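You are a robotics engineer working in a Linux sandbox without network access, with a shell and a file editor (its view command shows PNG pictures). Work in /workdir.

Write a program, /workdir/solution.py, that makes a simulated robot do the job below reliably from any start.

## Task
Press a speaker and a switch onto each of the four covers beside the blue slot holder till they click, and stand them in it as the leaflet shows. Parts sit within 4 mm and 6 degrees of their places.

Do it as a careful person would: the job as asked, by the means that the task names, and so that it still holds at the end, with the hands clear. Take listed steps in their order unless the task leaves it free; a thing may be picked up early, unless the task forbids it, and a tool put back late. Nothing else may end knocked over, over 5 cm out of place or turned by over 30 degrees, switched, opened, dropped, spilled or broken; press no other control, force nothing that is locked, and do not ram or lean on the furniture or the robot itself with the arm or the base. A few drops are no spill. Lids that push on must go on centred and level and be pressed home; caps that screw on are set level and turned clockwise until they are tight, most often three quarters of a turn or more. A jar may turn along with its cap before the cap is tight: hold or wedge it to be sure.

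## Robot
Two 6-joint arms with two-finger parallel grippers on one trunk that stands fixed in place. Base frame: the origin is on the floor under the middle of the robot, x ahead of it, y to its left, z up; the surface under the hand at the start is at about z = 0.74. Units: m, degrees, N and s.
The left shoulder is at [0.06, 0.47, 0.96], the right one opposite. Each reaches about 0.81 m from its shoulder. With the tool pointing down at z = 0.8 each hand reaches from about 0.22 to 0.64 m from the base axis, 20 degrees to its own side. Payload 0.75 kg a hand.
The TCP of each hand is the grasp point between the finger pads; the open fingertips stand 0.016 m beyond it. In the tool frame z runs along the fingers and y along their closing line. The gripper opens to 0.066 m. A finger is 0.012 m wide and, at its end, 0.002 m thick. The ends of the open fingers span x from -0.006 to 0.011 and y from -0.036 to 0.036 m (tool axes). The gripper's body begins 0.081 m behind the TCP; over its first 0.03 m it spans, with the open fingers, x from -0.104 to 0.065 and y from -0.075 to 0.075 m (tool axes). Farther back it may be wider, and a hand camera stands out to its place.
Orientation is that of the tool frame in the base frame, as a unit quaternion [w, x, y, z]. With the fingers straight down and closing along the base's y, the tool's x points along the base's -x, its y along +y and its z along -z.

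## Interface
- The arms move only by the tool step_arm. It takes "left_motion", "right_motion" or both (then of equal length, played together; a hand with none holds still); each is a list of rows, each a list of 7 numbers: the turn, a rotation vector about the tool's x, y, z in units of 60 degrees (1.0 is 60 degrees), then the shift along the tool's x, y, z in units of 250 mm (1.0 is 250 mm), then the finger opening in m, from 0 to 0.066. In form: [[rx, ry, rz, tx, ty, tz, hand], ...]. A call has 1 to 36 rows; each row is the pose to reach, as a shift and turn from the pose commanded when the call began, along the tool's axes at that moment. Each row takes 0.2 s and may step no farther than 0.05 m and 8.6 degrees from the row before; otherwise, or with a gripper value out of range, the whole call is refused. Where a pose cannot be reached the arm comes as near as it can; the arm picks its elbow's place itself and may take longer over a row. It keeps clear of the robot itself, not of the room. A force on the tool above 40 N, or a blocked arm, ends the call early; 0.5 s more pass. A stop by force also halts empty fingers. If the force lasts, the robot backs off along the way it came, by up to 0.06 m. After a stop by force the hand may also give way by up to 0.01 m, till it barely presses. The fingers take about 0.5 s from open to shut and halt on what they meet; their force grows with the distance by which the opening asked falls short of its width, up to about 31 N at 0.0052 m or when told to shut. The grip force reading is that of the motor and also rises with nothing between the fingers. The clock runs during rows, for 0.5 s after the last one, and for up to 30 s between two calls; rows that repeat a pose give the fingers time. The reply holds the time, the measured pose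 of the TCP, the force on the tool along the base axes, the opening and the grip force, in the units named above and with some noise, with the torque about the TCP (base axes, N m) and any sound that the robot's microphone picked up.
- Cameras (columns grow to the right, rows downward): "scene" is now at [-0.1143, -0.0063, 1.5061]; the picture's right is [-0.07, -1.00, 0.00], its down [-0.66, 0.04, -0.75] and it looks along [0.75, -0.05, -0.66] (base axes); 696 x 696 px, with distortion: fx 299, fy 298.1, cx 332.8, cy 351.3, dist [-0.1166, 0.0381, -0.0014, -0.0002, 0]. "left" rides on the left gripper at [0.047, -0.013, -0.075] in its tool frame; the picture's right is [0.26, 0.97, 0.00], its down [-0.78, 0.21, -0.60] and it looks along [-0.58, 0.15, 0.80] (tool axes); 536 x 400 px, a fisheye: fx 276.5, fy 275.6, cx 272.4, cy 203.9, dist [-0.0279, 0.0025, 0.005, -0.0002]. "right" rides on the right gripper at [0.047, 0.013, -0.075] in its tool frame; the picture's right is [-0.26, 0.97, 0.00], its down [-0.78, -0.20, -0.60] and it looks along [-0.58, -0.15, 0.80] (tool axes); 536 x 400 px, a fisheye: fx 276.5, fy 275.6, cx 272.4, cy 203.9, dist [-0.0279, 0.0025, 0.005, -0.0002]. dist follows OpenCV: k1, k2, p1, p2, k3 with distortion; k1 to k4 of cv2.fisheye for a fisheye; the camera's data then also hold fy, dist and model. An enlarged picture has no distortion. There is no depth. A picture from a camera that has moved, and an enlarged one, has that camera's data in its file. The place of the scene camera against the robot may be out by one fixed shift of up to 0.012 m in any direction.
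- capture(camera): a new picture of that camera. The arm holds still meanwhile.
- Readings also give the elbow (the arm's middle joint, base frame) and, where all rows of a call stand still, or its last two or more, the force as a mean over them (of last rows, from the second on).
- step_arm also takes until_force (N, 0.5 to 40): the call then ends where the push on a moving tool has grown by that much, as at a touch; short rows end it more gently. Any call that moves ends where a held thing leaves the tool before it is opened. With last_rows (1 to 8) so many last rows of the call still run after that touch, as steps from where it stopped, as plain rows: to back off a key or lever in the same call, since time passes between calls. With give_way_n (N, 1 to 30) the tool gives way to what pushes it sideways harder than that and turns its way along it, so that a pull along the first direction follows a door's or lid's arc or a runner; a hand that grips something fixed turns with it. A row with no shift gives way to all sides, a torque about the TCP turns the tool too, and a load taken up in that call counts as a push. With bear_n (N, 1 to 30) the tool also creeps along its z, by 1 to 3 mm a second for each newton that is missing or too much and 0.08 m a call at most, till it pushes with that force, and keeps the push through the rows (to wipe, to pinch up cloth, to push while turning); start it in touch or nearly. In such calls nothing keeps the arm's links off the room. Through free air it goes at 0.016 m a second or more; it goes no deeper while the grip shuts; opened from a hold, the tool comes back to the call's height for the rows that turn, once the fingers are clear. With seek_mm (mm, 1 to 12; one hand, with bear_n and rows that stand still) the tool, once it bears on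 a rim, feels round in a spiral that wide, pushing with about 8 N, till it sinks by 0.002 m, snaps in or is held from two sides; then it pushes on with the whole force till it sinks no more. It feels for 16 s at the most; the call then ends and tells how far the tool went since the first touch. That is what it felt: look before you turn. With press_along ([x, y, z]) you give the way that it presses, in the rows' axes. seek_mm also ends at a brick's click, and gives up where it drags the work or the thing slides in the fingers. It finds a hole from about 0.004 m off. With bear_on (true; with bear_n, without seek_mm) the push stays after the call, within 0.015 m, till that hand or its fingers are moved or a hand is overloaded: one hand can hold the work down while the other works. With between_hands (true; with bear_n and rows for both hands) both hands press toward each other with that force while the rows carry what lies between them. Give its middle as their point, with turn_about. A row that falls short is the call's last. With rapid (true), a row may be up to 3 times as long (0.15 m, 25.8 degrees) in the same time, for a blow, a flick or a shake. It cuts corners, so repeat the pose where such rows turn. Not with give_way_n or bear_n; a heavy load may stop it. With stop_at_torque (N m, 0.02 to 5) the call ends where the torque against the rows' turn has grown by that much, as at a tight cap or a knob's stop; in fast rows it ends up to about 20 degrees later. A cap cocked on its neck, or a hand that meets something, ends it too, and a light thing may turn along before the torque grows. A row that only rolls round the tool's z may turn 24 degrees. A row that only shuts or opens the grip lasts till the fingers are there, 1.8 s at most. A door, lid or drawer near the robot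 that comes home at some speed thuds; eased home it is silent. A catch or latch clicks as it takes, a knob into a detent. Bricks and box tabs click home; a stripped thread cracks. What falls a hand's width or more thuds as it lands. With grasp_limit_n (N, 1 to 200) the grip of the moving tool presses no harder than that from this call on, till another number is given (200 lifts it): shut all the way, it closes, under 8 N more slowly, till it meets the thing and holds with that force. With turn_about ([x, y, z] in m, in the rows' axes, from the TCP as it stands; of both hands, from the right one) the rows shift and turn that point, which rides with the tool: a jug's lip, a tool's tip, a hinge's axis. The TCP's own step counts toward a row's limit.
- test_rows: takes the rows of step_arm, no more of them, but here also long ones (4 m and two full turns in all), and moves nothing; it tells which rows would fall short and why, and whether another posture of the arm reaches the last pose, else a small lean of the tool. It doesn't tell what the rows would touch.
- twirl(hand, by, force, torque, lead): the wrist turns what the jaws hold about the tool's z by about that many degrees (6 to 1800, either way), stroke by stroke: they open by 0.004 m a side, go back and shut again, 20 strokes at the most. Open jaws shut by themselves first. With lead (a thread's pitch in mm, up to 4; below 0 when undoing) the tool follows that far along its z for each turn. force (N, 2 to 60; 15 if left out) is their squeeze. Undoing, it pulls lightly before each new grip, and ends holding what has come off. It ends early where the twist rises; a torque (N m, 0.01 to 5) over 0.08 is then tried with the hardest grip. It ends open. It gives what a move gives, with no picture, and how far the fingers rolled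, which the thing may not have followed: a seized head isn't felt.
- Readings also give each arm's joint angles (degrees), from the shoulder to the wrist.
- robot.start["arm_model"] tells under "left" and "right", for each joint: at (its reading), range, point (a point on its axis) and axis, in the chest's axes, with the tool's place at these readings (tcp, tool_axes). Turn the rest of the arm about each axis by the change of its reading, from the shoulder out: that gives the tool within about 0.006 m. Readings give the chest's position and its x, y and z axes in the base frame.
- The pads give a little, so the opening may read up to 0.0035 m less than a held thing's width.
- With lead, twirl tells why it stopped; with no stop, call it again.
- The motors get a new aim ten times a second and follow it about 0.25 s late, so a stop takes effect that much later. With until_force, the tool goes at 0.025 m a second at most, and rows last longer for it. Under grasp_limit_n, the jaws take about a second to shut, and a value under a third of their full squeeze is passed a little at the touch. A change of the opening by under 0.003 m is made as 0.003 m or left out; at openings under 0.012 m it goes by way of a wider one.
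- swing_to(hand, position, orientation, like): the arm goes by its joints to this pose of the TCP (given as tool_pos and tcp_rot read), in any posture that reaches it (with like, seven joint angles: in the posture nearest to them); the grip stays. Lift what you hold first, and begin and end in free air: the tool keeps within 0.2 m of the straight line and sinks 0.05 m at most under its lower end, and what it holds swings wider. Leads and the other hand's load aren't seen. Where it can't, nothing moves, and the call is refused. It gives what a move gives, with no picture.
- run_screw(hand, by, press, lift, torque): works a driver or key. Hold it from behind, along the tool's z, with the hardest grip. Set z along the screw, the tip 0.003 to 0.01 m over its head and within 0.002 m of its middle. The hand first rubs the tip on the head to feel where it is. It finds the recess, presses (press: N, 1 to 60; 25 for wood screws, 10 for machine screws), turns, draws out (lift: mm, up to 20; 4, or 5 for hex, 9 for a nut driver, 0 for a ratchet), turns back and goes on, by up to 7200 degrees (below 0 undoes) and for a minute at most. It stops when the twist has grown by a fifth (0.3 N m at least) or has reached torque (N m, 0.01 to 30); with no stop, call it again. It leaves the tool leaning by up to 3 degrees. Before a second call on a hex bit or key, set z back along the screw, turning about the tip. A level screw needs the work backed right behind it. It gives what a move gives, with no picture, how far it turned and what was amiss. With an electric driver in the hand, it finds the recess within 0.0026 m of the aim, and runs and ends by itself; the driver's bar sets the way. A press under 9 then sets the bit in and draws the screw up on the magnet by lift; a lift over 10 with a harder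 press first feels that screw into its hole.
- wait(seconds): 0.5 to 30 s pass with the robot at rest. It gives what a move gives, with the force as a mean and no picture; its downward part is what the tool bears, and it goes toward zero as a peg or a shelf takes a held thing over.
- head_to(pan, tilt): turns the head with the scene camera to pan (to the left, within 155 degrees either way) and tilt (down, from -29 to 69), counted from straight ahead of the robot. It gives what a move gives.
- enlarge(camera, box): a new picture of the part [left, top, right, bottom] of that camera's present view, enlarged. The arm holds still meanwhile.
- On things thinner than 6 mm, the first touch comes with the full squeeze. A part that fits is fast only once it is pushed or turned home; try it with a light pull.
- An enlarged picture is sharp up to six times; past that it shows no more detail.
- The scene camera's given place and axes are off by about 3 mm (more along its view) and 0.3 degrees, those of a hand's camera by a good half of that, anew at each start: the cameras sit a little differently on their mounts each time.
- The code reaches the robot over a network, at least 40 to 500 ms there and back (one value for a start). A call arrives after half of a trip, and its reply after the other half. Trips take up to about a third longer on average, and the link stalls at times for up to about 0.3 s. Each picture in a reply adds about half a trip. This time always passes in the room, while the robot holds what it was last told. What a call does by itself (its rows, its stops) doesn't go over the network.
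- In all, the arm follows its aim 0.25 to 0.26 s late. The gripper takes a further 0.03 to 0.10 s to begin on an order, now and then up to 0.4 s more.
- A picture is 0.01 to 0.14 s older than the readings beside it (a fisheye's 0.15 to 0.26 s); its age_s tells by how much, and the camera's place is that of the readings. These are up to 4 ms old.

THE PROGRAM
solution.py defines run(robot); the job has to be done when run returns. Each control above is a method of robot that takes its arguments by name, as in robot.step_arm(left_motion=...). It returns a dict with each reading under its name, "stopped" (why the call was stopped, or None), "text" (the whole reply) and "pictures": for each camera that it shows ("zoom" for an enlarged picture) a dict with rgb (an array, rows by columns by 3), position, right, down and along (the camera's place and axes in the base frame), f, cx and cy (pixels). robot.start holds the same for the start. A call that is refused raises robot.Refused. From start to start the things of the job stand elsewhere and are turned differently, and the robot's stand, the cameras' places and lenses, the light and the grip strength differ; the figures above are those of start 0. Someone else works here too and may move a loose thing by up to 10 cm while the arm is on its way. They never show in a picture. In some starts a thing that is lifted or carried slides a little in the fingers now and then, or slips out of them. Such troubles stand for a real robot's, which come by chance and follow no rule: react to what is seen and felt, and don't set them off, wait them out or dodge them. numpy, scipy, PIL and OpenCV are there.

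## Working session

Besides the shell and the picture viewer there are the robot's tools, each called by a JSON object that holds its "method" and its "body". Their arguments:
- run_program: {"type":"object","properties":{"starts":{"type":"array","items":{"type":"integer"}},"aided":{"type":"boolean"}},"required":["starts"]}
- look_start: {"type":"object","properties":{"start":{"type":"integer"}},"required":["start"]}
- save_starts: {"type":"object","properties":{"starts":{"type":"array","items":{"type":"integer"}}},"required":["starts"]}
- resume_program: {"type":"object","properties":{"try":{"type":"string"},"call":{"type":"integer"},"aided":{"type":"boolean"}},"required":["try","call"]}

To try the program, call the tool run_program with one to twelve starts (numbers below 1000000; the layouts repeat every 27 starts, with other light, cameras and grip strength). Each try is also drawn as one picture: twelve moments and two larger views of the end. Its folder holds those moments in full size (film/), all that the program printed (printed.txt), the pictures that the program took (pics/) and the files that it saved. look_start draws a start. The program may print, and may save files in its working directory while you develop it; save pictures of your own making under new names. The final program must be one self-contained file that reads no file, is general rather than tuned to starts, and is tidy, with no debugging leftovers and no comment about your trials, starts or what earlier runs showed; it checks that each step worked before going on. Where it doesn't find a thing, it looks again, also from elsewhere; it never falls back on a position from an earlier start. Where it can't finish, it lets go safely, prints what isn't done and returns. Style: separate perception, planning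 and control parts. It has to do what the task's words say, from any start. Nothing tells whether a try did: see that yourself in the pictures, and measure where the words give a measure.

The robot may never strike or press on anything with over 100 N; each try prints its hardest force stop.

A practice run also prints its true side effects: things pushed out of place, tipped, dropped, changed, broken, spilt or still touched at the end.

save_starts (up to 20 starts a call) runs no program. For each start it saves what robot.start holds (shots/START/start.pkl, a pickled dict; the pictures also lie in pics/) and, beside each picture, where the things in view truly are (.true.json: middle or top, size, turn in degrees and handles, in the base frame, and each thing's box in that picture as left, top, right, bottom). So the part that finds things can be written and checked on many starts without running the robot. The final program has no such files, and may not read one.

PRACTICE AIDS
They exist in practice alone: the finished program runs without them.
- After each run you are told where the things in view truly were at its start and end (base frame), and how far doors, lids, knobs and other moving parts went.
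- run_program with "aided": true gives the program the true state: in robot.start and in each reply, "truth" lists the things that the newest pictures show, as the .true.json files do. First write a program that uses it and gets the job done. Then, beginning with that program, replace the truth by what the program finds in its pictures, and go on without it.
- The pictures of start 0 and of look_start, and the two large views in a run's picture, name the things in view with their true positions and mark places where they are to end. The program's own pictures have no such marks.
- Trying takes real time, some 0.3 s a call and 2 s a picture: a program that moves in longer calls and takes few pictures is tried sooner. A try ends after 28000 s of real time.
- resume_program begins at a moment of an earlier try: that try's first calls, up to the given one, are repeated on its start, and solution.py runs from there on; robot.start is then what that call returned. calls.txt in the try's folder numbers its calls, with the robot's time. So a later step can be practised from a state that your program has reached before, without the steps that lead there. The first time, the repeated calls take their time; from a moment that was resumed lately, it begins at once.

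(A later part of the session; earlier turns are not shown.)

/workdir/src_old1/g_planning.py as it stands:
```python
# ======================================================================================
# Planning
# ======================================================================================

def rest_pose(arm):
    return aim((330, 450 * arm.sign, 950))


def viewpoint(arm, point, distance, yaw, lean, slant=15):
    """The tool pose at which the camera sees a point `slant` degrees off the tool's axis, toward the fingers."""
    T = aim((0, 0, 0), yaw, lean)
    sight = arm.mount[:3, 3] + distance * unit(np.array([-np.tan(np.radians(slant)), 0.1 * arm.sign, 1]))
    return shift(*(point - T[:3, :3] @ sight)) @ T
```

```bash
cd /workdir && cat src/g_planning.py
```

```text
# ======================================================================================
# Planning: grasps, places and routes. Costs are in rough units of bother, infinite where it can't be done.
# ======================================================================================

class Grasp:
    """A way to hold a thing: the tool's pose T in its frame, the opening before and the reading after."""

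    def __init__(self, tips, opening, width, cost=0.0):
        self.T, self.opening, self.width, self.cost = tips @ shift(*-TIP), opening, width, cost


# A cover is held across its batteries, a speaker by its magnet. A switch is fitted while held by its sides; as it
# lies on one of them, a first hand takes it by the ends of its flange.
COVER_GRASPS = [Grasp(shift(-16, 47, 4.8 + abs(lean) / 15) @ turn(y=lean) @ turn(z=a) @ DOWN, 54, 34.4, abs(lean) / 25)
                for lean in (0, 12, -12, 23, -23, 33, -33) for a in (0, 180)]
SPEAKER_GRASPS = [Grasp(shift(z=3.6) @ turn(z=a) @ DOWN, 19, 13.2, abs(wrap(a - 90)) / 200)
                  for a in (90, 65, 115, -90, -65, -115)]
FITTING_GRASPS = [Grasp(shift(z=1.5) @ turn(x=lean) @ turn(z=a) @ DOWN, 20, 6.0, abs(lean) / 8)
                  for lean in (0, 15, -15) for a in (90, -90)]
SIDE_GRASPS = [Grasp(shift(z=3.5) @ turn(x=roll) @ turn(z=a) @ DOWN @ shift(z=2), opening, 6.0, cost)
               for roll in range(-180, 180, 20) for a in (90, -90) for opening, cost in ((20, 0.5), (13, 1.5))]
END_GRASPS = [Grasp(shift(z=0.3) @ turn(y=roll) @ turn(x=skew) @ turn(z=a) @ DOWN @ shift(z=depth), opening, 26.8,
                    abs(skew) / 8 + (2.2 - depth) + (35 - opening) / 3)
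              for roll in range(-180, 180, 10) for skew in (0, 12, -12) for a in (0, 180)
              for depth in (2.2, 1.4, 0.4) for opening in (35, 32)]
ACROSS_GRASPS = [Grasp(shift(0, -1.5, 3) @ turn(y=side) @ turn(x=lean) @ turn(z=a) @ DOWN @ shift(z=depth), 21, 13.5,
                       1 + (2.2 - depth)) for side in (90, -90) for lean in (0, 15, -15, 30, -30)
                 for a in (90, -90) for depth in (2.2, 1.0)]

HOVER = 45.0
DRAG_OPENING = 24.0


def cheapest(options):
    """The option, a tuple that begins with its cost, that costs least; None where none can be done."""
    return min((option for option in options if option[0] < np.inf), key=lambda option: option[0], default=None)


def tilt(T):
    return angle_between(T[:3, 2], -UP)


def strain(arm, *poses):
    """How awkward the worst of these poses is for the arm."""
    worst = 0.0
    for T in poses:
        q = arm.posture(T)
        if q is None:
            return np.inf
        shortfalls = np.maximum(0, (52 - q[2], 30 - q[4], 20 - arm.chain.room(q)))
        worst = max(worst, np.sum((shortfalls / 10) ** 2) + abs(q[5]) / 500)
    return worst


class Workspace:
    """Judges poses of the hands among the things on the table, leaving out those `without`."""

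    def __init__(self, scene, *without):
        self.relief = scene.relief(*without)
        self.margins = [self.relief.widened(by) for by in (1, 3, 8)]

    def crowding(self, T, *openings):
        """How near the hand at this pose comes to things, at any of the openings."""
        points = apply(T, np.vstack([hand_points(round(opening)) for opening in openings]))
        near, fair, wide = (relief.clearance(points) < 0.3 for relief in self.margins)
        return np.inf if near else 2.0 * fair + 0.4 * wide

    def cost(self, arm, T, grasp):
        """Of coming down to a thing at the pose T and gripping it."""
        tool = T @ grasp.T
        if tilt(tool) > 50:
            return np.inf
        cost = grasp.cost + strain(arm, tool, shift(z=HOVER + 25) @ tool) + (tilt(tool) / 30) ** 2
        return cost if cost == np.inf else cost + self.crowding(tool, grasp.opening, grasp.width + 2)

    def room(self, arm, q):
        """The height of the arm and its load over what lies near beneath."""
        points = [hand_points(round(max(arm.opening, arm.asked_opening)))]
        if arm.held:
            points += [apply(inv(arm.grasp), hull) for hull in HULLS[arm.held.kind]]
        T, _, joints = arm.chain.joints(q + arm.offsets)
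        forearm = np.linspace(joints[2], joints[4], 12) - 55 * UP
        return self.margins[-1].clearance(apply(arm.base, np.vstack([apply(T, np.vstack(points)), forearm])))

    def route(self, arm, goal):
        """Postures that lead through free air to the posture `goal`: up, across and down."""
        def raised(q, height, drawn_in):
            q = q.copy()
            while arm.place(q)[2, 3] < height and q[1] > -40 and q[2] < 160:
                q += (0, -1.5, drawn_in, 0, 0, 0)
            return q

        def least_room(way):
            return min(self.room(arm, q) for a, b in zip(way, way[1:])
                       for q in np.linspace(a, b, 2 + int(np.abs(b - a).max() / 4)))

        wanted, tried = min(30.0, self.room(arm, arm.q), self.room(arm, goal)) - 3, []
        for height, drawn_in in itertools.product((0, 820, 860, 900, 950, 1000, 1070), (0.0, 0.8)):
            way = [arm.q, raised(arm.q, height, drawn_in), raised(goal, height, drawn_in), goal]
            tried.append((least_room(way), way[1:]))
            if tried[-1][0] >= wanted:
                break
        room, way = max(tried, key=lambda option: option[0])
        if room < min(wanted, 5):
            raise Trouble(f"there is no free way for the {arm.side} arm")
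        return way


def viewpoint(arm, point, distance, yaw, lean, slant=15):
    """The tool pose at which the camera sees a point `slant` degrees off the tool's axis, toward the fingers."""
    T = aim((0, 0, 0), yaw, lean)
    sight = arm.mount[:3, 3] + distance * unit(np.array([-np.tan(np.radians(slant)), 0.1 * arm.sign, 1]))
    return shift(*(point - T[:3, :3] @ sight)) @ T


def plan_far_look(arm, point, roll, lean):
    """A posture for a look at a whole cover, as near to the roll and lean wished as the arm's reach allows."""
    poses = [viewpoint(arm, point, 250 + 40 * k, arm.bearing(point) + arm.sign * roll * 0.7 ** k, lean + 7 * k)
             for k in range(4)]
    return next((arm.posture(T) for T in poses if strain(arm, T) < 3), None)


def plan_hover(arm, T, point):
    """A tool pose over the pose T, moved along its x as far as it can be to look down on a point."""
    along = unit(T[:3, 0] * (1, 1, 0))
    by = (point - apply(T, (-5, 0, 0))) @ along * along
    poses = [shift(*share * by + HOVER * UP) @ T for share in (1, 0.7, 0.4)]
    return next((T for T in poses if strain(arm, T) < 4), shift(z=HOVER) @ T)


def plan_close_look(space, arm, point, roll):
    """The posture nearest to the one wished for a close look at a point of the table."""
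    options = []
    for more_roll, lean, farther in itertools.product((0, 20, -20, 45, -45), (0, 10, 20, 30), (0, 25, 60)):
        yaw = arm.bearing(point) + arm.sign * (roll + more_roll)
        q = arm.posture(viewpoint(arm, point, 140 + farther, yaw, lean, 20))
        if q is not None and space.room(arm, q) > 12:
            options.append((abs(more_roll) + 2 * abs(lean) + farther, q))
            if options[-1][0] == 0:
                break
    if not options:
        raise Trouble(f"the {arm.side} hand cannot come near {point.round()}")
    return cheapest(options)[1]


def plan_side_looks(space, arm, T):
    """Postures from which the knob under a switch at the pose T shows, the best first."""
    options = []
    for side, skew, lean in itertools.product((0, 180), (0, 18, -18), (25, 33, 17)):
        tool = viewpoint(arm, apply(T, SWITCH_MIDDLE), 150, yaw_of(T) + side + skew, lean, 20)
        cost = strain(arm, tool) + abs(skew) / 10 + abs(lean - 25) / 5
        if cost < np.inf and space.room(arm, arm.posture(tool)) > 8:
            options.append((cost, arm.posture(tool)))
    return sorted(options, key=lambda option: option[0])


# ---- covers

def entry(stand, grasp):
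    """The tool's poses from before a slot over its front lip, to its taller back wall, and down along that."""
    return [stand @ shift(0, up, out) @ grasp for up, out in ((58, 40), (38, 18), (27, 12), (26, -3), (14, -2), (2, -1))]


def plan_standing(space, arm, T, stand):
    """The cost and the grasp for taking a cover from the pose T to its stand."""
    return cheapest((space.cost(arm, T, grasp) + strain(arm, *entry(stand, grasp.T)[::5]), grasp)
                    for grasp in COVER_GRASPS)


def plan_carrying(space, arms, T, target):
    """The cost, the arm and the grasp for taking a lying cover from the pose T to the target."""
    starts = [(space.cost(arm, T, grasp), arm, grasp) for arm in arms for grasp in COVER_GRASPS]
    return cheapest((cost + space.cost(arm, target, grasp), arm, grasp) for cost, arm, grasp in starts if cost < np.inf)


def plan_fitting(arm, seat, grasps):
    """The cost and the grasp, out of these, with which the arm can bring a part down to its seat."""
    return cheapest((grasp.cost + strain(arm, seat @ grasp.T, shift(z=HOVER) @ seat @ grasp.T), grasp)
                    for grasp in grasps) or (np.inf, None)


def bench_cost(space, arms, T, stand, missing):
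    """Of fitting the missing parts to a cover at the pose T and then standing it."""
    standing = plan_standing(space, arms[0], T, stand)
    cost = standing[0] if standing else np.inf
    if "speaker" in missing:
        cost += plan_fitting(arms[0], T @ SEATS["speaker"], SPEAKER_GRASPS[::3])[0]
    if "switch" in missing:
        costs = [plan_fitting(arm, T @ SEATS["switch"], FITTING_GRASPS)[0] for arm in arms]
        cost += min(costs[0] / 2, 6) + costs[1]
    return cost


def bench_places(arms, free):
    """Free poses for a cover with the seats of its parts in reach, the likeliest first."""
    def stretch(arm, points, easy):
        return (np.maximum(0, np.linalg.norm(points[:, :2] - arm.shoulder[:2], axis=1) - easy) / 12) ** 2

    (left, right), found = arms, []
    places = np.array([(x, y, TABLE) for x in range(260, 480, 5) for y in range(-140, 140, 5)], float)
    for yaw in range(0, 360, 10):
        speaker_seat, switch_seat, grip = (places + apply(turn(z=yaw), T[:3, 3])
                                           for T in (*SEATS.values(), COVER_GRASPS[0].T))
        cost = (stretch(left, speaker_seat, 560) + np.minimum(stretch(left, switch_seat, 560) / 2, 6)
                + stretch(right, switch_seat, 560) + stretch(left, grip, 575) / 10)
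        near = np.flatnonzero(cost < 14)
        room = free.at(places[near, None] + apply(turn(z=yaw), FOOTPRINT)).min(1)
        cost = np.where(room >= 7.5, cost[near] + np.maximum(0, 18 - room) / 4, np.inf)
        for _ in range(3):
            if cost.min(initial=np.inf) < np.inf:
                best = places[near[cost.argmin()]]
                found.append((cost.min(), flat(*best[:2], yaw)))
                cost[np.linalg.norm(places[near] - best, axis=1) < 25] = np.inf
    return sorted(found, key=lambda place: place[0])


def in_reach(scene, arms, cover):
    space = Workspace(scene, cover)
    return any(space.cost(arm, cover.T, grasp) < 5 for arm in arms for grasp in COVER_GRASPS)


def plan_bench(scene, arms, cover, stand, missing, *ignored):
    """Where to work on a cover: the cost, its pose there, and the arm and grasp that bring it, if it has to move."""
    space, options = Workspace(scene, cover, *ignored), []
    options.append((bench_cost(space, arms, cover.T, stand, missing) - 3, cover.T, None, None))
    for rough, T in bench_places(arms, scene.free_room(cover, *ignored, overhang=16))[:40]:
        carrying = plan_carrying(space, arms, cover.T, T)
        if carrying:
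            options.append((rough / 2 + carrying[0] + bench_cost(space, arms, T, stand, missing), T, *carrying[1:]))
    return cheapest(options)


def plan_aside(scene, arms, cover):
    """The cost, the pose, the arm and the grasp for putting a cover out of the way, to the right."""
    space, free = Workspace(scene, cover), scene.free_room(cover)
    targets = [flat(x, y, yaw_of(cover.T)) for x in range(300, 560, 20) for y in range(-420, -140, 20)]
    targets = [T for T in targets if free.at(apply(T, FOOTPRINT)).min() > 12 and gap(T, cover.T)[0] > 60]
    plans = [(T, plan_carrying(space, arms, cover.T, T)) for T in targets]
    return cheapest((plan[0] + T[1, 3] / 100, T, *plan[1:]) for T, plan in plans if plan)


def plan_dragging(scene, arms, cover):
    """For a cover out of reach: the cost, the arm, its tool's pose on the bare plate, and the shift to make."""
    free, right = scene.free_room(cover), arms[1]
    wrists = [apply(cover.T @ grasp.T, right.chain.wrist) for grasp in COVER_GRASPS[:10]]
    footprint, strokes = apply(cover.T, FOOTPRINT), []
    at_first = free.at(footprint).min()
    for heading in range(90, 300, 10):
        way, least = apply(turn(z=heading), (1, 0, 0)), 25.0
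        for length in range(10, 200, 10):
            room = free.at(footprint + length * way).min()
            if room < min(at_first + length / 10 - 2, 9):
                break
            least = min(least, room + max(0, 40 - length) / 2)
            beyond = np.linalg.norm(wrists + length * way - right.shoulder, axis=1).min() - 555
            if length >= 30:
                strokes.append((max(0, beyond) / 8 + length / 60 + (25 - least) / 8, length * way))
    if not strokes:
        return None
    cost, by = cheapest(strokes)
    space, touches = Workspace(scene), []
    for arm, x, y, lean, roll in itertools.product(arms, (-45, -15, 10, 28), (-60, -20, 15), (0, 10, 20, 30, 38),
                                                   (0, 25, -25)):
        spot = apply(cover.T, (x, y, PLATE + TIP_WIDTH / 2 * np.sin(np.radians(lean))))
        T = aim(spot, arm.bearing(spot) + roll, lean) @ shift(*-TIP)
        bother = strain(arm, T, shift(z=HOVER) @ T, shift(*by) @ T) + lean / 15 + np.hypot(x, y) / 60 + abs(roll) / 80
        if bother < np.inf:
            bother += 2 * space.crowding(shift(z=2) @ T, DRAG_OPENING) + 2 * (arm is not right)
            touches.append((cost + bother, arm, inv(cover.T) @ T, by))
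    return cheapest(touches)


def plan_next_cover(scene, arms, covers, stand, missing):
    """What to do next so that one of these covers comes to lie where it can be worked on: a name and its details."""
    def benches(ignored):
        plans = [(plan_bench(scene, arms, cover, stand, missing, *ignored), cover) for cover in near]
        return cheapest((plan[0], cover, *plan[1:]) for plan, cover in plans if plan) or (np.inf,)

    def in_the_way(things, T):
        return min(things, key=lambda thing: min(np.linalg.norm(apply(T, FOOTPRINT) - p, axis=1).min()
                                                 for p in thing.hulls()[0][::4]))

    near, loose = [cover for cover in covers if in_reach(scene, arms, cover)], scene.switches + scene.speakers
    plain = benches([])
    if plain[0] > 10:
        cleared = benches(loose)
        if cleared[0] + 8 < plain[0]:
            return "clear", in_the_way(loose, cleared[2]), cleared[2]
    if plain[0] < np.inf:
        return "bring", *plain[1:]
    crowded = benches(loose + scene.covers)
    if crowded[0] < np.inf and scene.covers[1:]:
        other = in_the_way([cover for cover in scene.covers if cover is not crowded[1]], crowded[2])
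        aside = plan_aside(scene, arms, other)
        if aside:
            return "put aside", other, *aside[1:]
    drags = [(plan_dragging(scene, arms, cover), cover) for cover in covers if cover not in near]
    drag = cheapest((plan[0], cover, *plan[1:]) for plan, cover in drags if plan)
    if not drag:
        raise Trouble("no cover can be brought to where both hands reach")
    return "drag", *drag[1:]


# ---- speakers and switches

def plan_handover(space, giver, taker, held, seat):
    """How a switch passes from the hand that holds it at the pose `held` in its frame to the one that fits it.

    Gives the cost, the switch's pose between the hands, and the taker's grasp.
    """
    apart = angle_between(held[:3, 2], -UP)
    fittings = sorted((plan_fitting(taker, seat, [grasp]) for grasp in FITTING_GRASPS), key=lambda plan: plan[0])[:2]
    if apart < 84 or fittings[0][1] is None:
        return None
    across, options = unit(held[:3, 2] * (1, 1, 0) + (1e-6, 0, 0)), []
    upright = turn(z=-np.degrees(np.arctan2(across[1], across[0])))
    height = TABLE + 50 + max(0, apart - 105) * 1.2
    for x, y, heading, share in itertools.product((320, 370), (-25, 25), (-30, 0, 30), (0.5, 0.4, 0.6)):
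        T = shift(x, y, height) @ turn(z=heading - 90 * giver.sign) @ turn(y=share * apart) @ upright
        for fitting, grasp in (plan for plan in fittings if plan[1]):
            cost = (fitting + strain(giver, T @ held, T @ held @ shift(z=-40)) + abs(share - 0.5)
                    + strain(taker, T @ grasp.T, T @ grasp.T @ shift(z=-HOVER)))
            options.append((cost + max(0, 100 - apart) / 8 + (height - TABLE - 50) / 25, T, grasp))
    for cost, T, grasp in sorted(options, key=lambda option: option[0]):
        for lift in (0, 20, 45) if cost < np.inf else ():
            hands = np.vstack([apply(T @ held, hand_points(35)), apply(T @ grasp.T, hand_points(20))])
            if space.margins[-1].clearance(hands) + lift > 15:
                return cost + lift / 25, shift(z=lift) @ T, grasp
    return None


def plan_setting_down(scene, arm, part, held, keep_free=()):
    """The cost and the pose in which to lay a small part, held at the pose `held` in its frame, on the bare mat."""
    free, space = scene.free_room(part), Workspace(scene, part)
    rests = [turning(up, UP) for up in ([UP] if part.kind == "speaker" else [(1, 0, 0), (-1, 0, 0), UP])]
    rest = next((T for T in rests if tilt(T @ held) < 42), turning(held[:3, 2], -UP))
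    rest = shift(z=-min(apply(rest, hull)[:, 2].min() for hull in HULLS[part.kind])) @ rest
    places = np.array([(x, y, TABLE) for x in range(240, 480, 8) for y in range(-100, 330, 8)], float)
    room = free.at(places)
    for T in keep_free:
        room = np.minimum(room, Solid.box((*-COVER_HALF, -9), (*COVER_HALF, 9)).placed(T).distance(places) - 10)
    cost = np.where(room > 16, np.maximum(0, 40 - room) / 6 + np.abs(places[:, 1] - 100) / 100, np.inf)
    cost += np.maximum(0, np.linalg.norm(places[:, :2] - arm.shoulder[:2], axis=1) - 550) / 4
    options = []
    for k in np.argsort(cost)[:25]:
        for yaw in range(0, 360, 30):
            T = flat(*places[k, :2], yaw) @ rest
            bother = cost[k] + strain(arm, T @ held, shift(z=HOVER) @ T @ held)
            if bother < np.inf:
                options.append((bother + space.crowding(shift(z=3) @ T @ held, 36), T))
    return cheapest(options)


def plan_picking(scene, arms, part, seat, failed):
    """The cost, the arm and the grasp for a small part, and what follows: to "fit", "hand over" or "set down".

    Grasps like those that have `failed` cost more. With no seat the part is only to be moved away.
    """
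    space = Workspace(scene, part)
    grasps = SPEAKER_GRASPS if part.kind == "speaker" else FITTING_GRASPS + SIDE_GRASPS + END_GRASPS + ACROSS_GRASPS
    grasps = [grasp for grasp in grasps if (part.T @ grasp.T)[2, 2] < -0.6]
    picks = []
    for arm, grasp in itertools.product(arms, grasps):
        cost = space.cost(arm, part.T, grasp)
        if cost < np.inf:
            cost += 3 * sum(alike(part.T @ grasp.T, T, (8, 15)) for T in failed)
            picks.append((cost, arm, grasp))
    options = []
    for cost, arm, grasp in sorted(picks, key=lambda pick: pick[0])[:60]:
        if options and cheapest(options)[0] <= cost:
            break
        options.append((cost + (0 if seat is None else 12), arm, grasp, "set down"))
        if seat is not None and grasp.width > 20:
            handover = plan_handover(space, arm, arms[arm is arms[0]], grasp.T, seat)
            options += [(cost + 1 + handover[0], arm, grasp, "hand over")] if handover else []
        elif seat is not None and grasp in FITTING_GRASPS + SPEAKER_GRASPS:
            options.append((cost + plan_fitting(arm, seat, [grasp])[0], arm, grasp, "fit"))
    return cheapest(options)
```

```bash
cd /workdir && cat src/a_geometry.py src/c_models.py
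```

```text
"""Fits a speaker and a switch to each of four covers and stands the covers in the slot holder."""
import contextlib
import functools
import itertools

import cv2
import numpy as np
from numpy.lib.stride_tricks import sliding_window_view
from scipy.ndimage import gaussian_filter1d, map_coordinates
from scipy.optimize import least_squares
from scipy.sparse import csr_matrix

# ======================================================================================
# Geometry. Lengths are in mm and angles in degrees; a pose is a 4 x 4 matrix.
# ======================================================================================

TABLE = 740.0
SIDES = ("left", "right")


def rot(vector):
    return cv2.Rodrigues(np.radians(np.asarray(vector, float)))[0]


def rotvec(R):
    R = R[:3, :3]
    w = np.array([R[2, 1] - R[1, 2], R[0, 2] - R[2, 0], R[1, 0] - R[0, 1]]) / 2
    s, c = np.linalg.norm(w), (np.trace(R) - 1) / 2
    if c < -0.99:
        return np.degrees(cv2.Rodrigues(np.ascontiguousarray(R))[0].ravel())
    return np.degrees(w * (np.arctan2(s, c) / s if s > 1e-12 else 1.0))


def pose(R=None, p=(0, 0, 0)):
    T = np.eye(4)
    if R is not None:
        T[:3, :3] = R[:3, :3]
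    T[:3, 3] = p
    return T


def shift(x=0.0, y=0.0, z=0.0):
    return pose(None, (x, y, z))


def turn(x=0.0, y=0.0, z=0.0):
    return pose(rot((x, y, z)))


def step(x):
    return pose(rot(x[3:6]), x[:3])


def unstep(T):
    return np.r_[T[:3, 3], rotvec(T)]


def inv(T):
    return pose(T[:3, :3].T, -T[:3, :3].T @ T[:3, 3])


def apply(T, points):
    return np.asarray(points, float) @ T[:3, :3].T + T[:3, 3]


def blend(A, B, t):
    return pose(A[:3, :3] @ rot(t * rotvec(inv(A) @ B)), (1 - t) * A[:3, 3] + t * B[:3, 3])


def gap(A, B):
    """Distance and angle between two poses."""
    return np.linalg.norm(A[:3, 3] - B[:3, 3]), np.linalg.norm(rotvec(inv(A) @ B))


def alike(A, B, limits):
    """Whether two poses lie within a distance and an angle of each other."""
    return np.all(np.less(gap(A, B), limits))


def unlike(poses, count, limits):
    """The first so many of the poses that are not alike."""
    found = []
    for T in poses:
        if len(found) < count and not any(alike(T, other, limits) for other in found):
            found.append(T)
    return found


def unit(v):
    return v / (np.linalg.norm(v, axis=-1, keepdims=True) + 1e-12)


def square_up(M):
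    u, _, vt = np.linalg.svd(np.asarray(M, float))
    return u @ vt


def flat(x, y, yaw, z=TABLE):
    return shift(x, y, z) @ turn(z=yaw)


def yaw_of(T):
    return np.degrees(np.arctan2(T[1, 0], T[0, 0]))


def wrap(angle):
    return (angle + 180.0) % 360.0 - 180.0


def from_quaternion(q):
    q = unit(np.asarray(q, float))
    return rot(unit(q[1:]) * 2 * np.degrees(np.arctan2(np.linalg.norm(q[1:]), q[0])))


def to_quaternion(T):
    v = np.radians(rotvec(T))
    half = np.linalg.norm(v) / 2
    return [float(np.cos(half))] + [float(a) for a in unit(v) * np.sin(half)]


def angle_between(a, b):
    return np.degrees(np.arccos(np.clip(unit(np.asarray(a, float)) @ unit(np.asarray(b, float)), -1, 1)))


def turning(a, b):
    """The least turn that takes the direction a to the direction b."""
    return pose(rot(unit(np.cross(a, b)) * angle_between(a, b)))


UP = np.array([0.0, 0.0, 1.0])
DOWN = turn(y=180)


def aim(p, yaw=0.0, lean=0.0):
    """Tool pose at p, fingers down, turned by yaw and leaning so that the fingers point ahead."""
    return shift(*p) @ turn(z=yaw) @ turn(y=-lean) @ DOWN


class Chain:
    """Kinematics of one six-joint arm."""
    USED = [0, 1, 3, 4, 5, 6]

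    def __init__(self, model, chest):
        chest = 1000 * np.asarray(chest, float)
        self.at = np.array(model["at"], float)[self.USED]
        self.limits = np.array(model["range"], float)[self.USED]
        self.points = 1000 * np.array(model["point"], float)[self.USED] + chest
        self.axes = unit(np.array(model["axis"], float)[self.USED])
        self.tool = pose(square_up(np.array(model["tool_axes"]).T), 1000 * np.array(model["tcp"]) + chest)
        tool, axes, points = self.joints(np.zeros(6))
        self.shoulder, self.wrist, self.handedness = points[1], apply(inv(tool), points[4]), np.sign(axes[0, 2])
        self.upper_arm, self.forearm = (complex(*link[::-2]) for link in (points[2] - points[1], points[4] - points[2]))

    def joints(self, q):
        """The tool's pose, and each joint's axis and a point on it."""
        T, axes, points = np.eye(4), [], []
        for axis, point, angle in zip(self.axes, self.points, q - self.at):
            axes.append(T[:3, :3] @ axis)
            points.append(apply(T, point))
            R = rot(axis * angle)
            T = T @ pose(R, point - R @ point)
        return T @ self.tool, np.array(axes), np.array(points)

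    def forward(self, q):
        return self.joints(q)[0]

    def jacobian(self, q):
        T, axes, points = self.joints(q)
        return T, np.vstack([np.radians(np.cross(axes, T[:3, 3] - points)).T, axes.T])

    def inverse(self, target, q):
        """Joint angles for a pose, nearest to q; None where it is out of reach."""
        q = np.array(q, float)
        for _ in range(40):
            T, J = self.jacobian(q)
            error = np.r_[target[:3, 3] - T[:3, 3], rotvec(target[:3, :3] @ T[:3, :3].T)]
            if np.abs(error).max() < 1e-3:
                return q
            change = np.linalg.solve(J.T @ J + 1e-4 * np.eye(6), J.T @ error)
            q += change * min(1.0, 20 / np.abs(change).max())
        return None

    def posture(self, target):
        """Joint angles for a pose with the elbow up and the wrist bent forward; None where it is out of reach."""
        x, y, z = apply(target, self.wrist) - self.shoulder
        a, b, out = self.upper_arm, self.forearm, complex(z, np.hypot(x, y))
        cosine = (abs(out) ** 2 - abs(a) ** 2 - abs(b) ** 2) / (2 * abs(a * b))
        if abs(cosine) > 1:
            return None
        swivel, elbow = np.arctan2(y, x), np.arccos(cosine) + np.angle(a / b)
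        shoulder = np.angle(out / (a + b * np.exp(1j * elbow)))
        M = rot((0, -np.degrees(shoulder + elbow), 0)) @ rot((0, 0, -np.degrees(swivel))) @ target[:3, :3]
        rolls = self.handedness * np.array([swivel, np.arctan2(M[1, 2], M[0, 2]), np.arctan2(M[2, 1], -M[2, 0])])
        return np.degrees([rolls[0], shoulder, elbow, rolls[1], np.arccos(np.clip(M[2, 2], -1, 1)), rolls[2]])

    def room(self, q):
        """Degrees left to the nearest joint limit."""
        return np.minimum(q - self.limits[:, 0], self.limits[:, 1] - q).min()

# ======================================================================================
# Perception, part 2: the shapes of the things.
# ======================================================================================

class Shape:
    """A body made of blocks (low corner, high corner and, if turned, a pose).

    Called with an eye's place it serves as a model: it gives the edges seen from there.
    """
    CORNERS = np.array(list(itertools.product((0, 1), repeat=3)))
    EDGES = [(a, a + b) for a in range(8) for b in (1, 2, 4) if not a & b]

    def __init__(self, blocks, spacing, least=3.0):
        self.solids, self.corners, edges, self.least = [], [], [], least
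        for low, high, *T in blocks:
            T = T[0] if T else np.eye(4)
            corners = apply(T, np.where(self.CORNERS, high, low))
            self.solids.append(Solid.box(low, high).placed(T))
            self.corners.append(corners)
            edges += [segment(corners[a], corners[b], spacing) for a, b in self.EDGES
                      if np.linalg.norm(corners[a] - corners[b]) > 1.2 * spacing]
        self.points, self.tangents = join(edges)

    def hides(self, eye, points):
        return np.any([solid.grown(-0.03).hides(eye, points) for solid in self.solids], 0)

    def __call__(self, eye):
        seen = ~self.hides(eye, self.points)
        return [(self.points[seen], self.tangents[seen], colour, 0, self.least)]

    def outline(self, eye, margin):
        """The edges with nothing of the body within `margin` on their outer side, running anticlockwise."""
        points, tangents = self(eye)[0][:2]
        outward = margin * unit(np.cross(points - eye, tangents))
        free = [~self.hides(eye, eye + 9 * (points + s * outward - eye))
                & ~self.hides(eye, eye + 9 * (points + 0.15 * s * outward - eye)) for s in (1, -1)]
        one_side = free[0] != free[1]
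        return points[one_side], (tangents * np.where(free[0], 1, -1)[:, None])[one_side]


def rounded_outline(half, radius, spacing):
    parts = []
    for k, corner in enumerate([(1, 1), (-1, 1), (-1, -1), (1, -1)]):
        centre, out = np.r_[(half - radius) * corner, 0], turn(z=90 * k)[:3, 1]
        following = np.r_[(half - radius) * (-corner[1], corner[0]), 0]
        parts += [circle(centre, radius, 2, 90 * k, 90 * k + 90),
                  segment(centre + radius * out, following + radius * out, spacing)]
    return join(parts)


def window(centre, half, spacing, z=0.0):
    corners = [np.r_[centre + np.array(half) * c, z] for c in [(1, 1), (1, -1), (-1, -1), (-1, 1)]]
    return join([segment(0.85 * a + 0.15 * b, 0.15 * a + 0.85 * b, spacing)
                 for a, b in zip(corners, corners[1:] + corners[:1])])


# Fingers, in the tool's frame: wedges that meet at their tips.
TIP = np.array([3.35, 0.0, 15.65])
TIP_WIDTH, TIP_THICKNESS = 9.9, 1.55


def finger_solids(opening):
    solids = []
    for s in (1, -1):
        normals = np.array([[0, 0, 1], [0, 0, -1], [1, 0, 0.19], [-1, 0, 0.35], [0, -s, -0.1], [0, s, 0.46]])
        inner = TIP + (0, s * opening / 2, 0)
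        solids.append(Solid(normals, normals @ inner + (0, 97, TIP_WIDTH / 2, TIP_WIDTH / 2, 0, TIP_THICKNESS)))
    return solids


@functools.cache
def hand_points(opening):
    """Points on the fingers, the gripper's body and the camera."""
    points = [TIP + (x, s * y, -back) for back in (0, 2, 4, 7, 10, 14, 18, 23, 30, 40, 50, 65, 80)
              for x in np.linspace(-TIP_WIDTH / 2 - 0.35 * back, TIP_WIDTH / 2 + 0.19 * back, 5)
              for y in (opening / 2 + 0.1 * back, opening / 2 + TIP_THICKNESS + 0.46 * back) for s in (1, -1)]
    points += itertools.product(np.linspace(-104, 65, 9), np.linspace(-75, 75, 8), (-81, -111))
    points += itertools.product((-104, -60, -20, 20, 65), (-40, 0, 40), (-140, -170))
    points += itertools.product((30, 65), (-30, 0, 30), (-60,))
    return np.array(points)


def fingers(opening):
    near, far = (TIP + (s * TIP_WIDTH / 2, opening / 2 - 0.1, 0) for s in (1, -1))
    outer = near + (0, TIP_THICKNESS, 0)
    points, tangents = join([segment(outer + np.array([0.19, 0.46, -1]) * 30, outer, 1.0),
                             segment(0.9 * near + 0.1 * far, 0.1 * near + 0.9 * far, 0.7),
                             segment(far, far + np.array([-0.35, 0.1, -1]) * 40, 1.5)])
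    edges = join([(points * (1, s, 1), tangents * (s, 1, s)) for s in (1, -1)])
    return lambda eye: [(*edges, brightness, 1, 5.0)]


# Cover: origin under the middle of the plate, y toward the battery end, z toward the parts.
COVER_HALF = np.array([62.5, 75.0])
PLATE = 1.8
COVER_FOOT = np.array([0.0, -COVER_HALF[1], 0.0])
COVER_BLOCKS = [Solid.box((-58, 29, 0), (53, 48, 18.5)), Solid.box((-58, 48, 0), (54, 69.5, 18.5))]
COVER_SLOT = np.array([45.1, -7.9])
COVER_POSTS = [(-36.5, 2), (7.5, 2), (-38.5, -40.5), (5.5, -40.5)]
SEATS = {"speaker": shift(36.1, 56, 16.3), "switch": shift(*COVER_SLOT, 5.0)}
COVER_TERMINALS = np.array([(50, 38.3, 18), (-4, 57, 18), (-56, 38, 18), (-56, 57, 18)])
COVER_OUTLINE = join([rounded_outline(COVER_HALF, 9.0, 3.0),
                      window(COVER_SLOT, (2.1, 5.4), 2.0), window((-36.1, 20.9), (4.3, 3.4), 2.0)])


def lying_cover(eye):
    points, tangents = COVER_OUTLINE[0] + (0, 0, PLATE), COVER_OUTLINE[1]
    seen = ~np.any([block.hides(eye, points) for block in COVER_BLOCKS], 0)
    return [(points[seen], tangents[seen], greenness, 1, 3.0)]


# Speaker: origin under its middle, z toward the magnet, the copper tab toward -y.
SPEAKER_RADIUS, SPEAKER_RIM, SPEAKER_HEIGHT = 11.45, 2.9, 5.8
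SPEAKER_TAB = np.array([0.0, -9.1, 3.7])
SPEAKER_SOLIDS = [Solid.disc((0, 0), SPEAKER_RADIUS, 0, SPEAKER_RIM), Solid.disc((0, 0), 7.0, 0, SPEAKER_HEIGHT)]


def speaker(eye):
    foot, rim, magnet = (circle((0, 0, z), radius, 60) for z, radius in
                         ((0, SPEAKER_RADIUS), (SPEAKER_RIM, SPEAKER_RADIUS), (SPEAKER_HEIGHT, 6.8)))
    points, tangents = join([foot, rim, magnet, window(SPEAKER_TAB[:2], (4.7, 1.4), 0.5, SPEAKER_TAB[2])])
    seen = ~np.any([solid.grown(-0.3).hides(eye, points) for solid in SPEAKER_SOLIDS], 0)
    return [(points[seen], tangents[seen], colour, 0, 3.0)]


# Switch: origin in the middle of the flange's knob side, z toward the pins, the knob toward -y.
SWITCH_HALF = np.array([3.45, 13.7])
SWITCH_BLOCKS = [((-3.25, -13.7, 0), (3.25, 13.7, 0.6)), ((-3.45, -8.6, 0.2), (3.45, 8.6, 5.95)),
                 ((-3.3, -8.45, 5.95), (3.3, 8.45, 6.75)), ((-1.8, -4.5, -4.25), (1.8, -0.75, 0))]
SWITCH_PINS = [((x - 0.2, y - 0.4, 6.75), (x + 0.2, y + 0.4, 10.3))
               for x in (-1.45, 1.45) for y in (-6.1, -2.03, 2.03, 6.1)]
SWITCH = Shape(SWITCH_BLOCKS + SWITCH_PINS, 0.7)
SWITCH_KNOB = np.array([0.0, -2.7, -2.8])
SWITCH_MIDDLE = np.array([0.0, 0.0, 3.0])
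SWITCH_HOLES = [join([circle((0, y, z), 1.1, 10) for y in (-11.1, 11.1)]) for z in (-0.01, 0.61)]
SWITCH_FACE = join([SWITCH_HOLES[0], window((0, 0), (2.0, 5.2), 0.7, -0.01)])


def switch(eye):
    points, tangents = SWITCH_HOLES[1] if eye[2] > 0 else SWITCH_FACE
    seen = ~SWITCH.hides(eye, points) & (abs(eye[2]) > 0.25 * np.linalg.norm(eye))
    return [(*distinct(*join([SWITCH(eye)[0][:2], (points[seen], tangents[seen])]), eye, 0.7), colour, 0, 2.0)]


def seated_parts(eye, kinds=tuple(SEATS), every=2):
    """The edges of the parts on a cover, in its frame."""
    return [(apply(SEATS[kind], points[::every]), tangents[::every], *how) for kind in kinds
            for points, tangents, *how in {"speaker": speaker, "switch": switch}[kind](eye - SEATS[kind][:3, 3])]


def raised_cover(eye, kinds=tuple(SEATS)):
    """A cover off the table, before any background."""
    return [(*lying_cover(eye)[0][:2], strongest_colour, 1, 2.5)] + seated_parts(eye, kinds, 4)


# Holder: origin on the table under its middle, the label toward -y. A slot's origin is the middle of its floor.
HOLDER_HALF, HOLDER_TOP = np.array([71.9, 89.5]), 2.9
HOLDER_LABEL = np.array([0.0, -86.0, HOLDER_TOP])
SLOTS = [shift(0, -71.65 + 45 * k, HOLDER_TOP) @ turn(x=-11.8) for k in range(4)]
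STANDS = [slot @ shift(0, 1.5, COVER_HALF[1] + 3.5) @ turn(x=90) for slot in SLOTS[::-1]]
SETTLING = shift(*COVER_FOOT + (0, 0, 1.5)) @ turn(x=-3.2) @ shift(*-COVER_FOOT)
HOLDER = Shape([((*-HOLDER_HALF, 0), (*HOLDER_HALF, HOLDER_TOP)),
                (HOLDER_LABEL - (20, 3.5, 0.01), HOLDER_LABEL + (20, 3.5, 0.01))]
               + [((-67.9, 2, 0), (67.9, 6.95, 36.1), slot) for slot in SLOTS]
               + [((-67.9, -7.2, -2), (67.9, -6.2, 23.9), slot) for slot in SLOTS], 5.0)


def holder_outline(eye):
    return [(*HOLDER.outline(eye, 3.0), blueness, -1, 3.0)]


# Parts board: origin on the table under its middle, the speakers' pedestals toward +y.
BOARD_HALF, BOARD_TOP = np.array([72.0, 43.0]), 6.0
BOARD_COLUMNS = (-54, -18, 18, 54)
PEDESTALS = [shift(x, 22, 13) for x in BOARD_COLUMNS]
BOARD = Shape([((*-BOARD_HALF, 0), (*BOARD_HALF, BOARD_TOP))]
              + [((x - 4, y - 4, BOARD_TOP), (x + 4, y + 4, 14)) for x in BOARD_COLUMNS for y in (-30.5, -9.5)], 2.0)


def block(low, high):
    return np.where(Shape.CORNERS, high, low).astype(float)


FOOTPRINT = np.vstack([rounded_outline(COVER_HALF, 9.0, 7.0)[0],
                       [(x, y, 0) for x in np.linspace(-52, 52, 11) for y in np.linspace(-65, 65, 14)]])

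# The room that each kind of thing takes, as the corners of convex bodies; a glint is a switch seen from afar.
HULLS = {
    "cover": [np.vstack([FOOTPRINT, FOOTPRINT + (0, 0, PLATE)]),
              block((-60, 29.5, 0), (54, 65, 18.5)), circle((36.1, 56, 22), 14, 12)[0],
              block((41.5, -21.6, 0), (48.6, 5.8, 15.3))] + [circle((x, y, 10), 3.5, 8)[0] for x, y in COVER_POSTS],
    "speaker": [np.vstack([circle((0, 0, z), SPEAKER_RADIUS, 12)[0] for z in (0, SPEAKER_RIM)]),
                circle((0, 0, SPEAKER_HEIGHT), 7.0, 12)[0]],
    "switch": [block(*corners) for corners in SWITCH_BLOCKS] + [block((-1.7, -6.5, 6.75), (1.7, 6.5, 10.3))],
    "glint": [circle((0, 0, 4), 14, 12)[0]],
    "holder": HOLDER.corners,
    "board": BOARD.corners + [circle(T[:3, 3], 9, 12)[0] for T in PEDESTALS],
}
```

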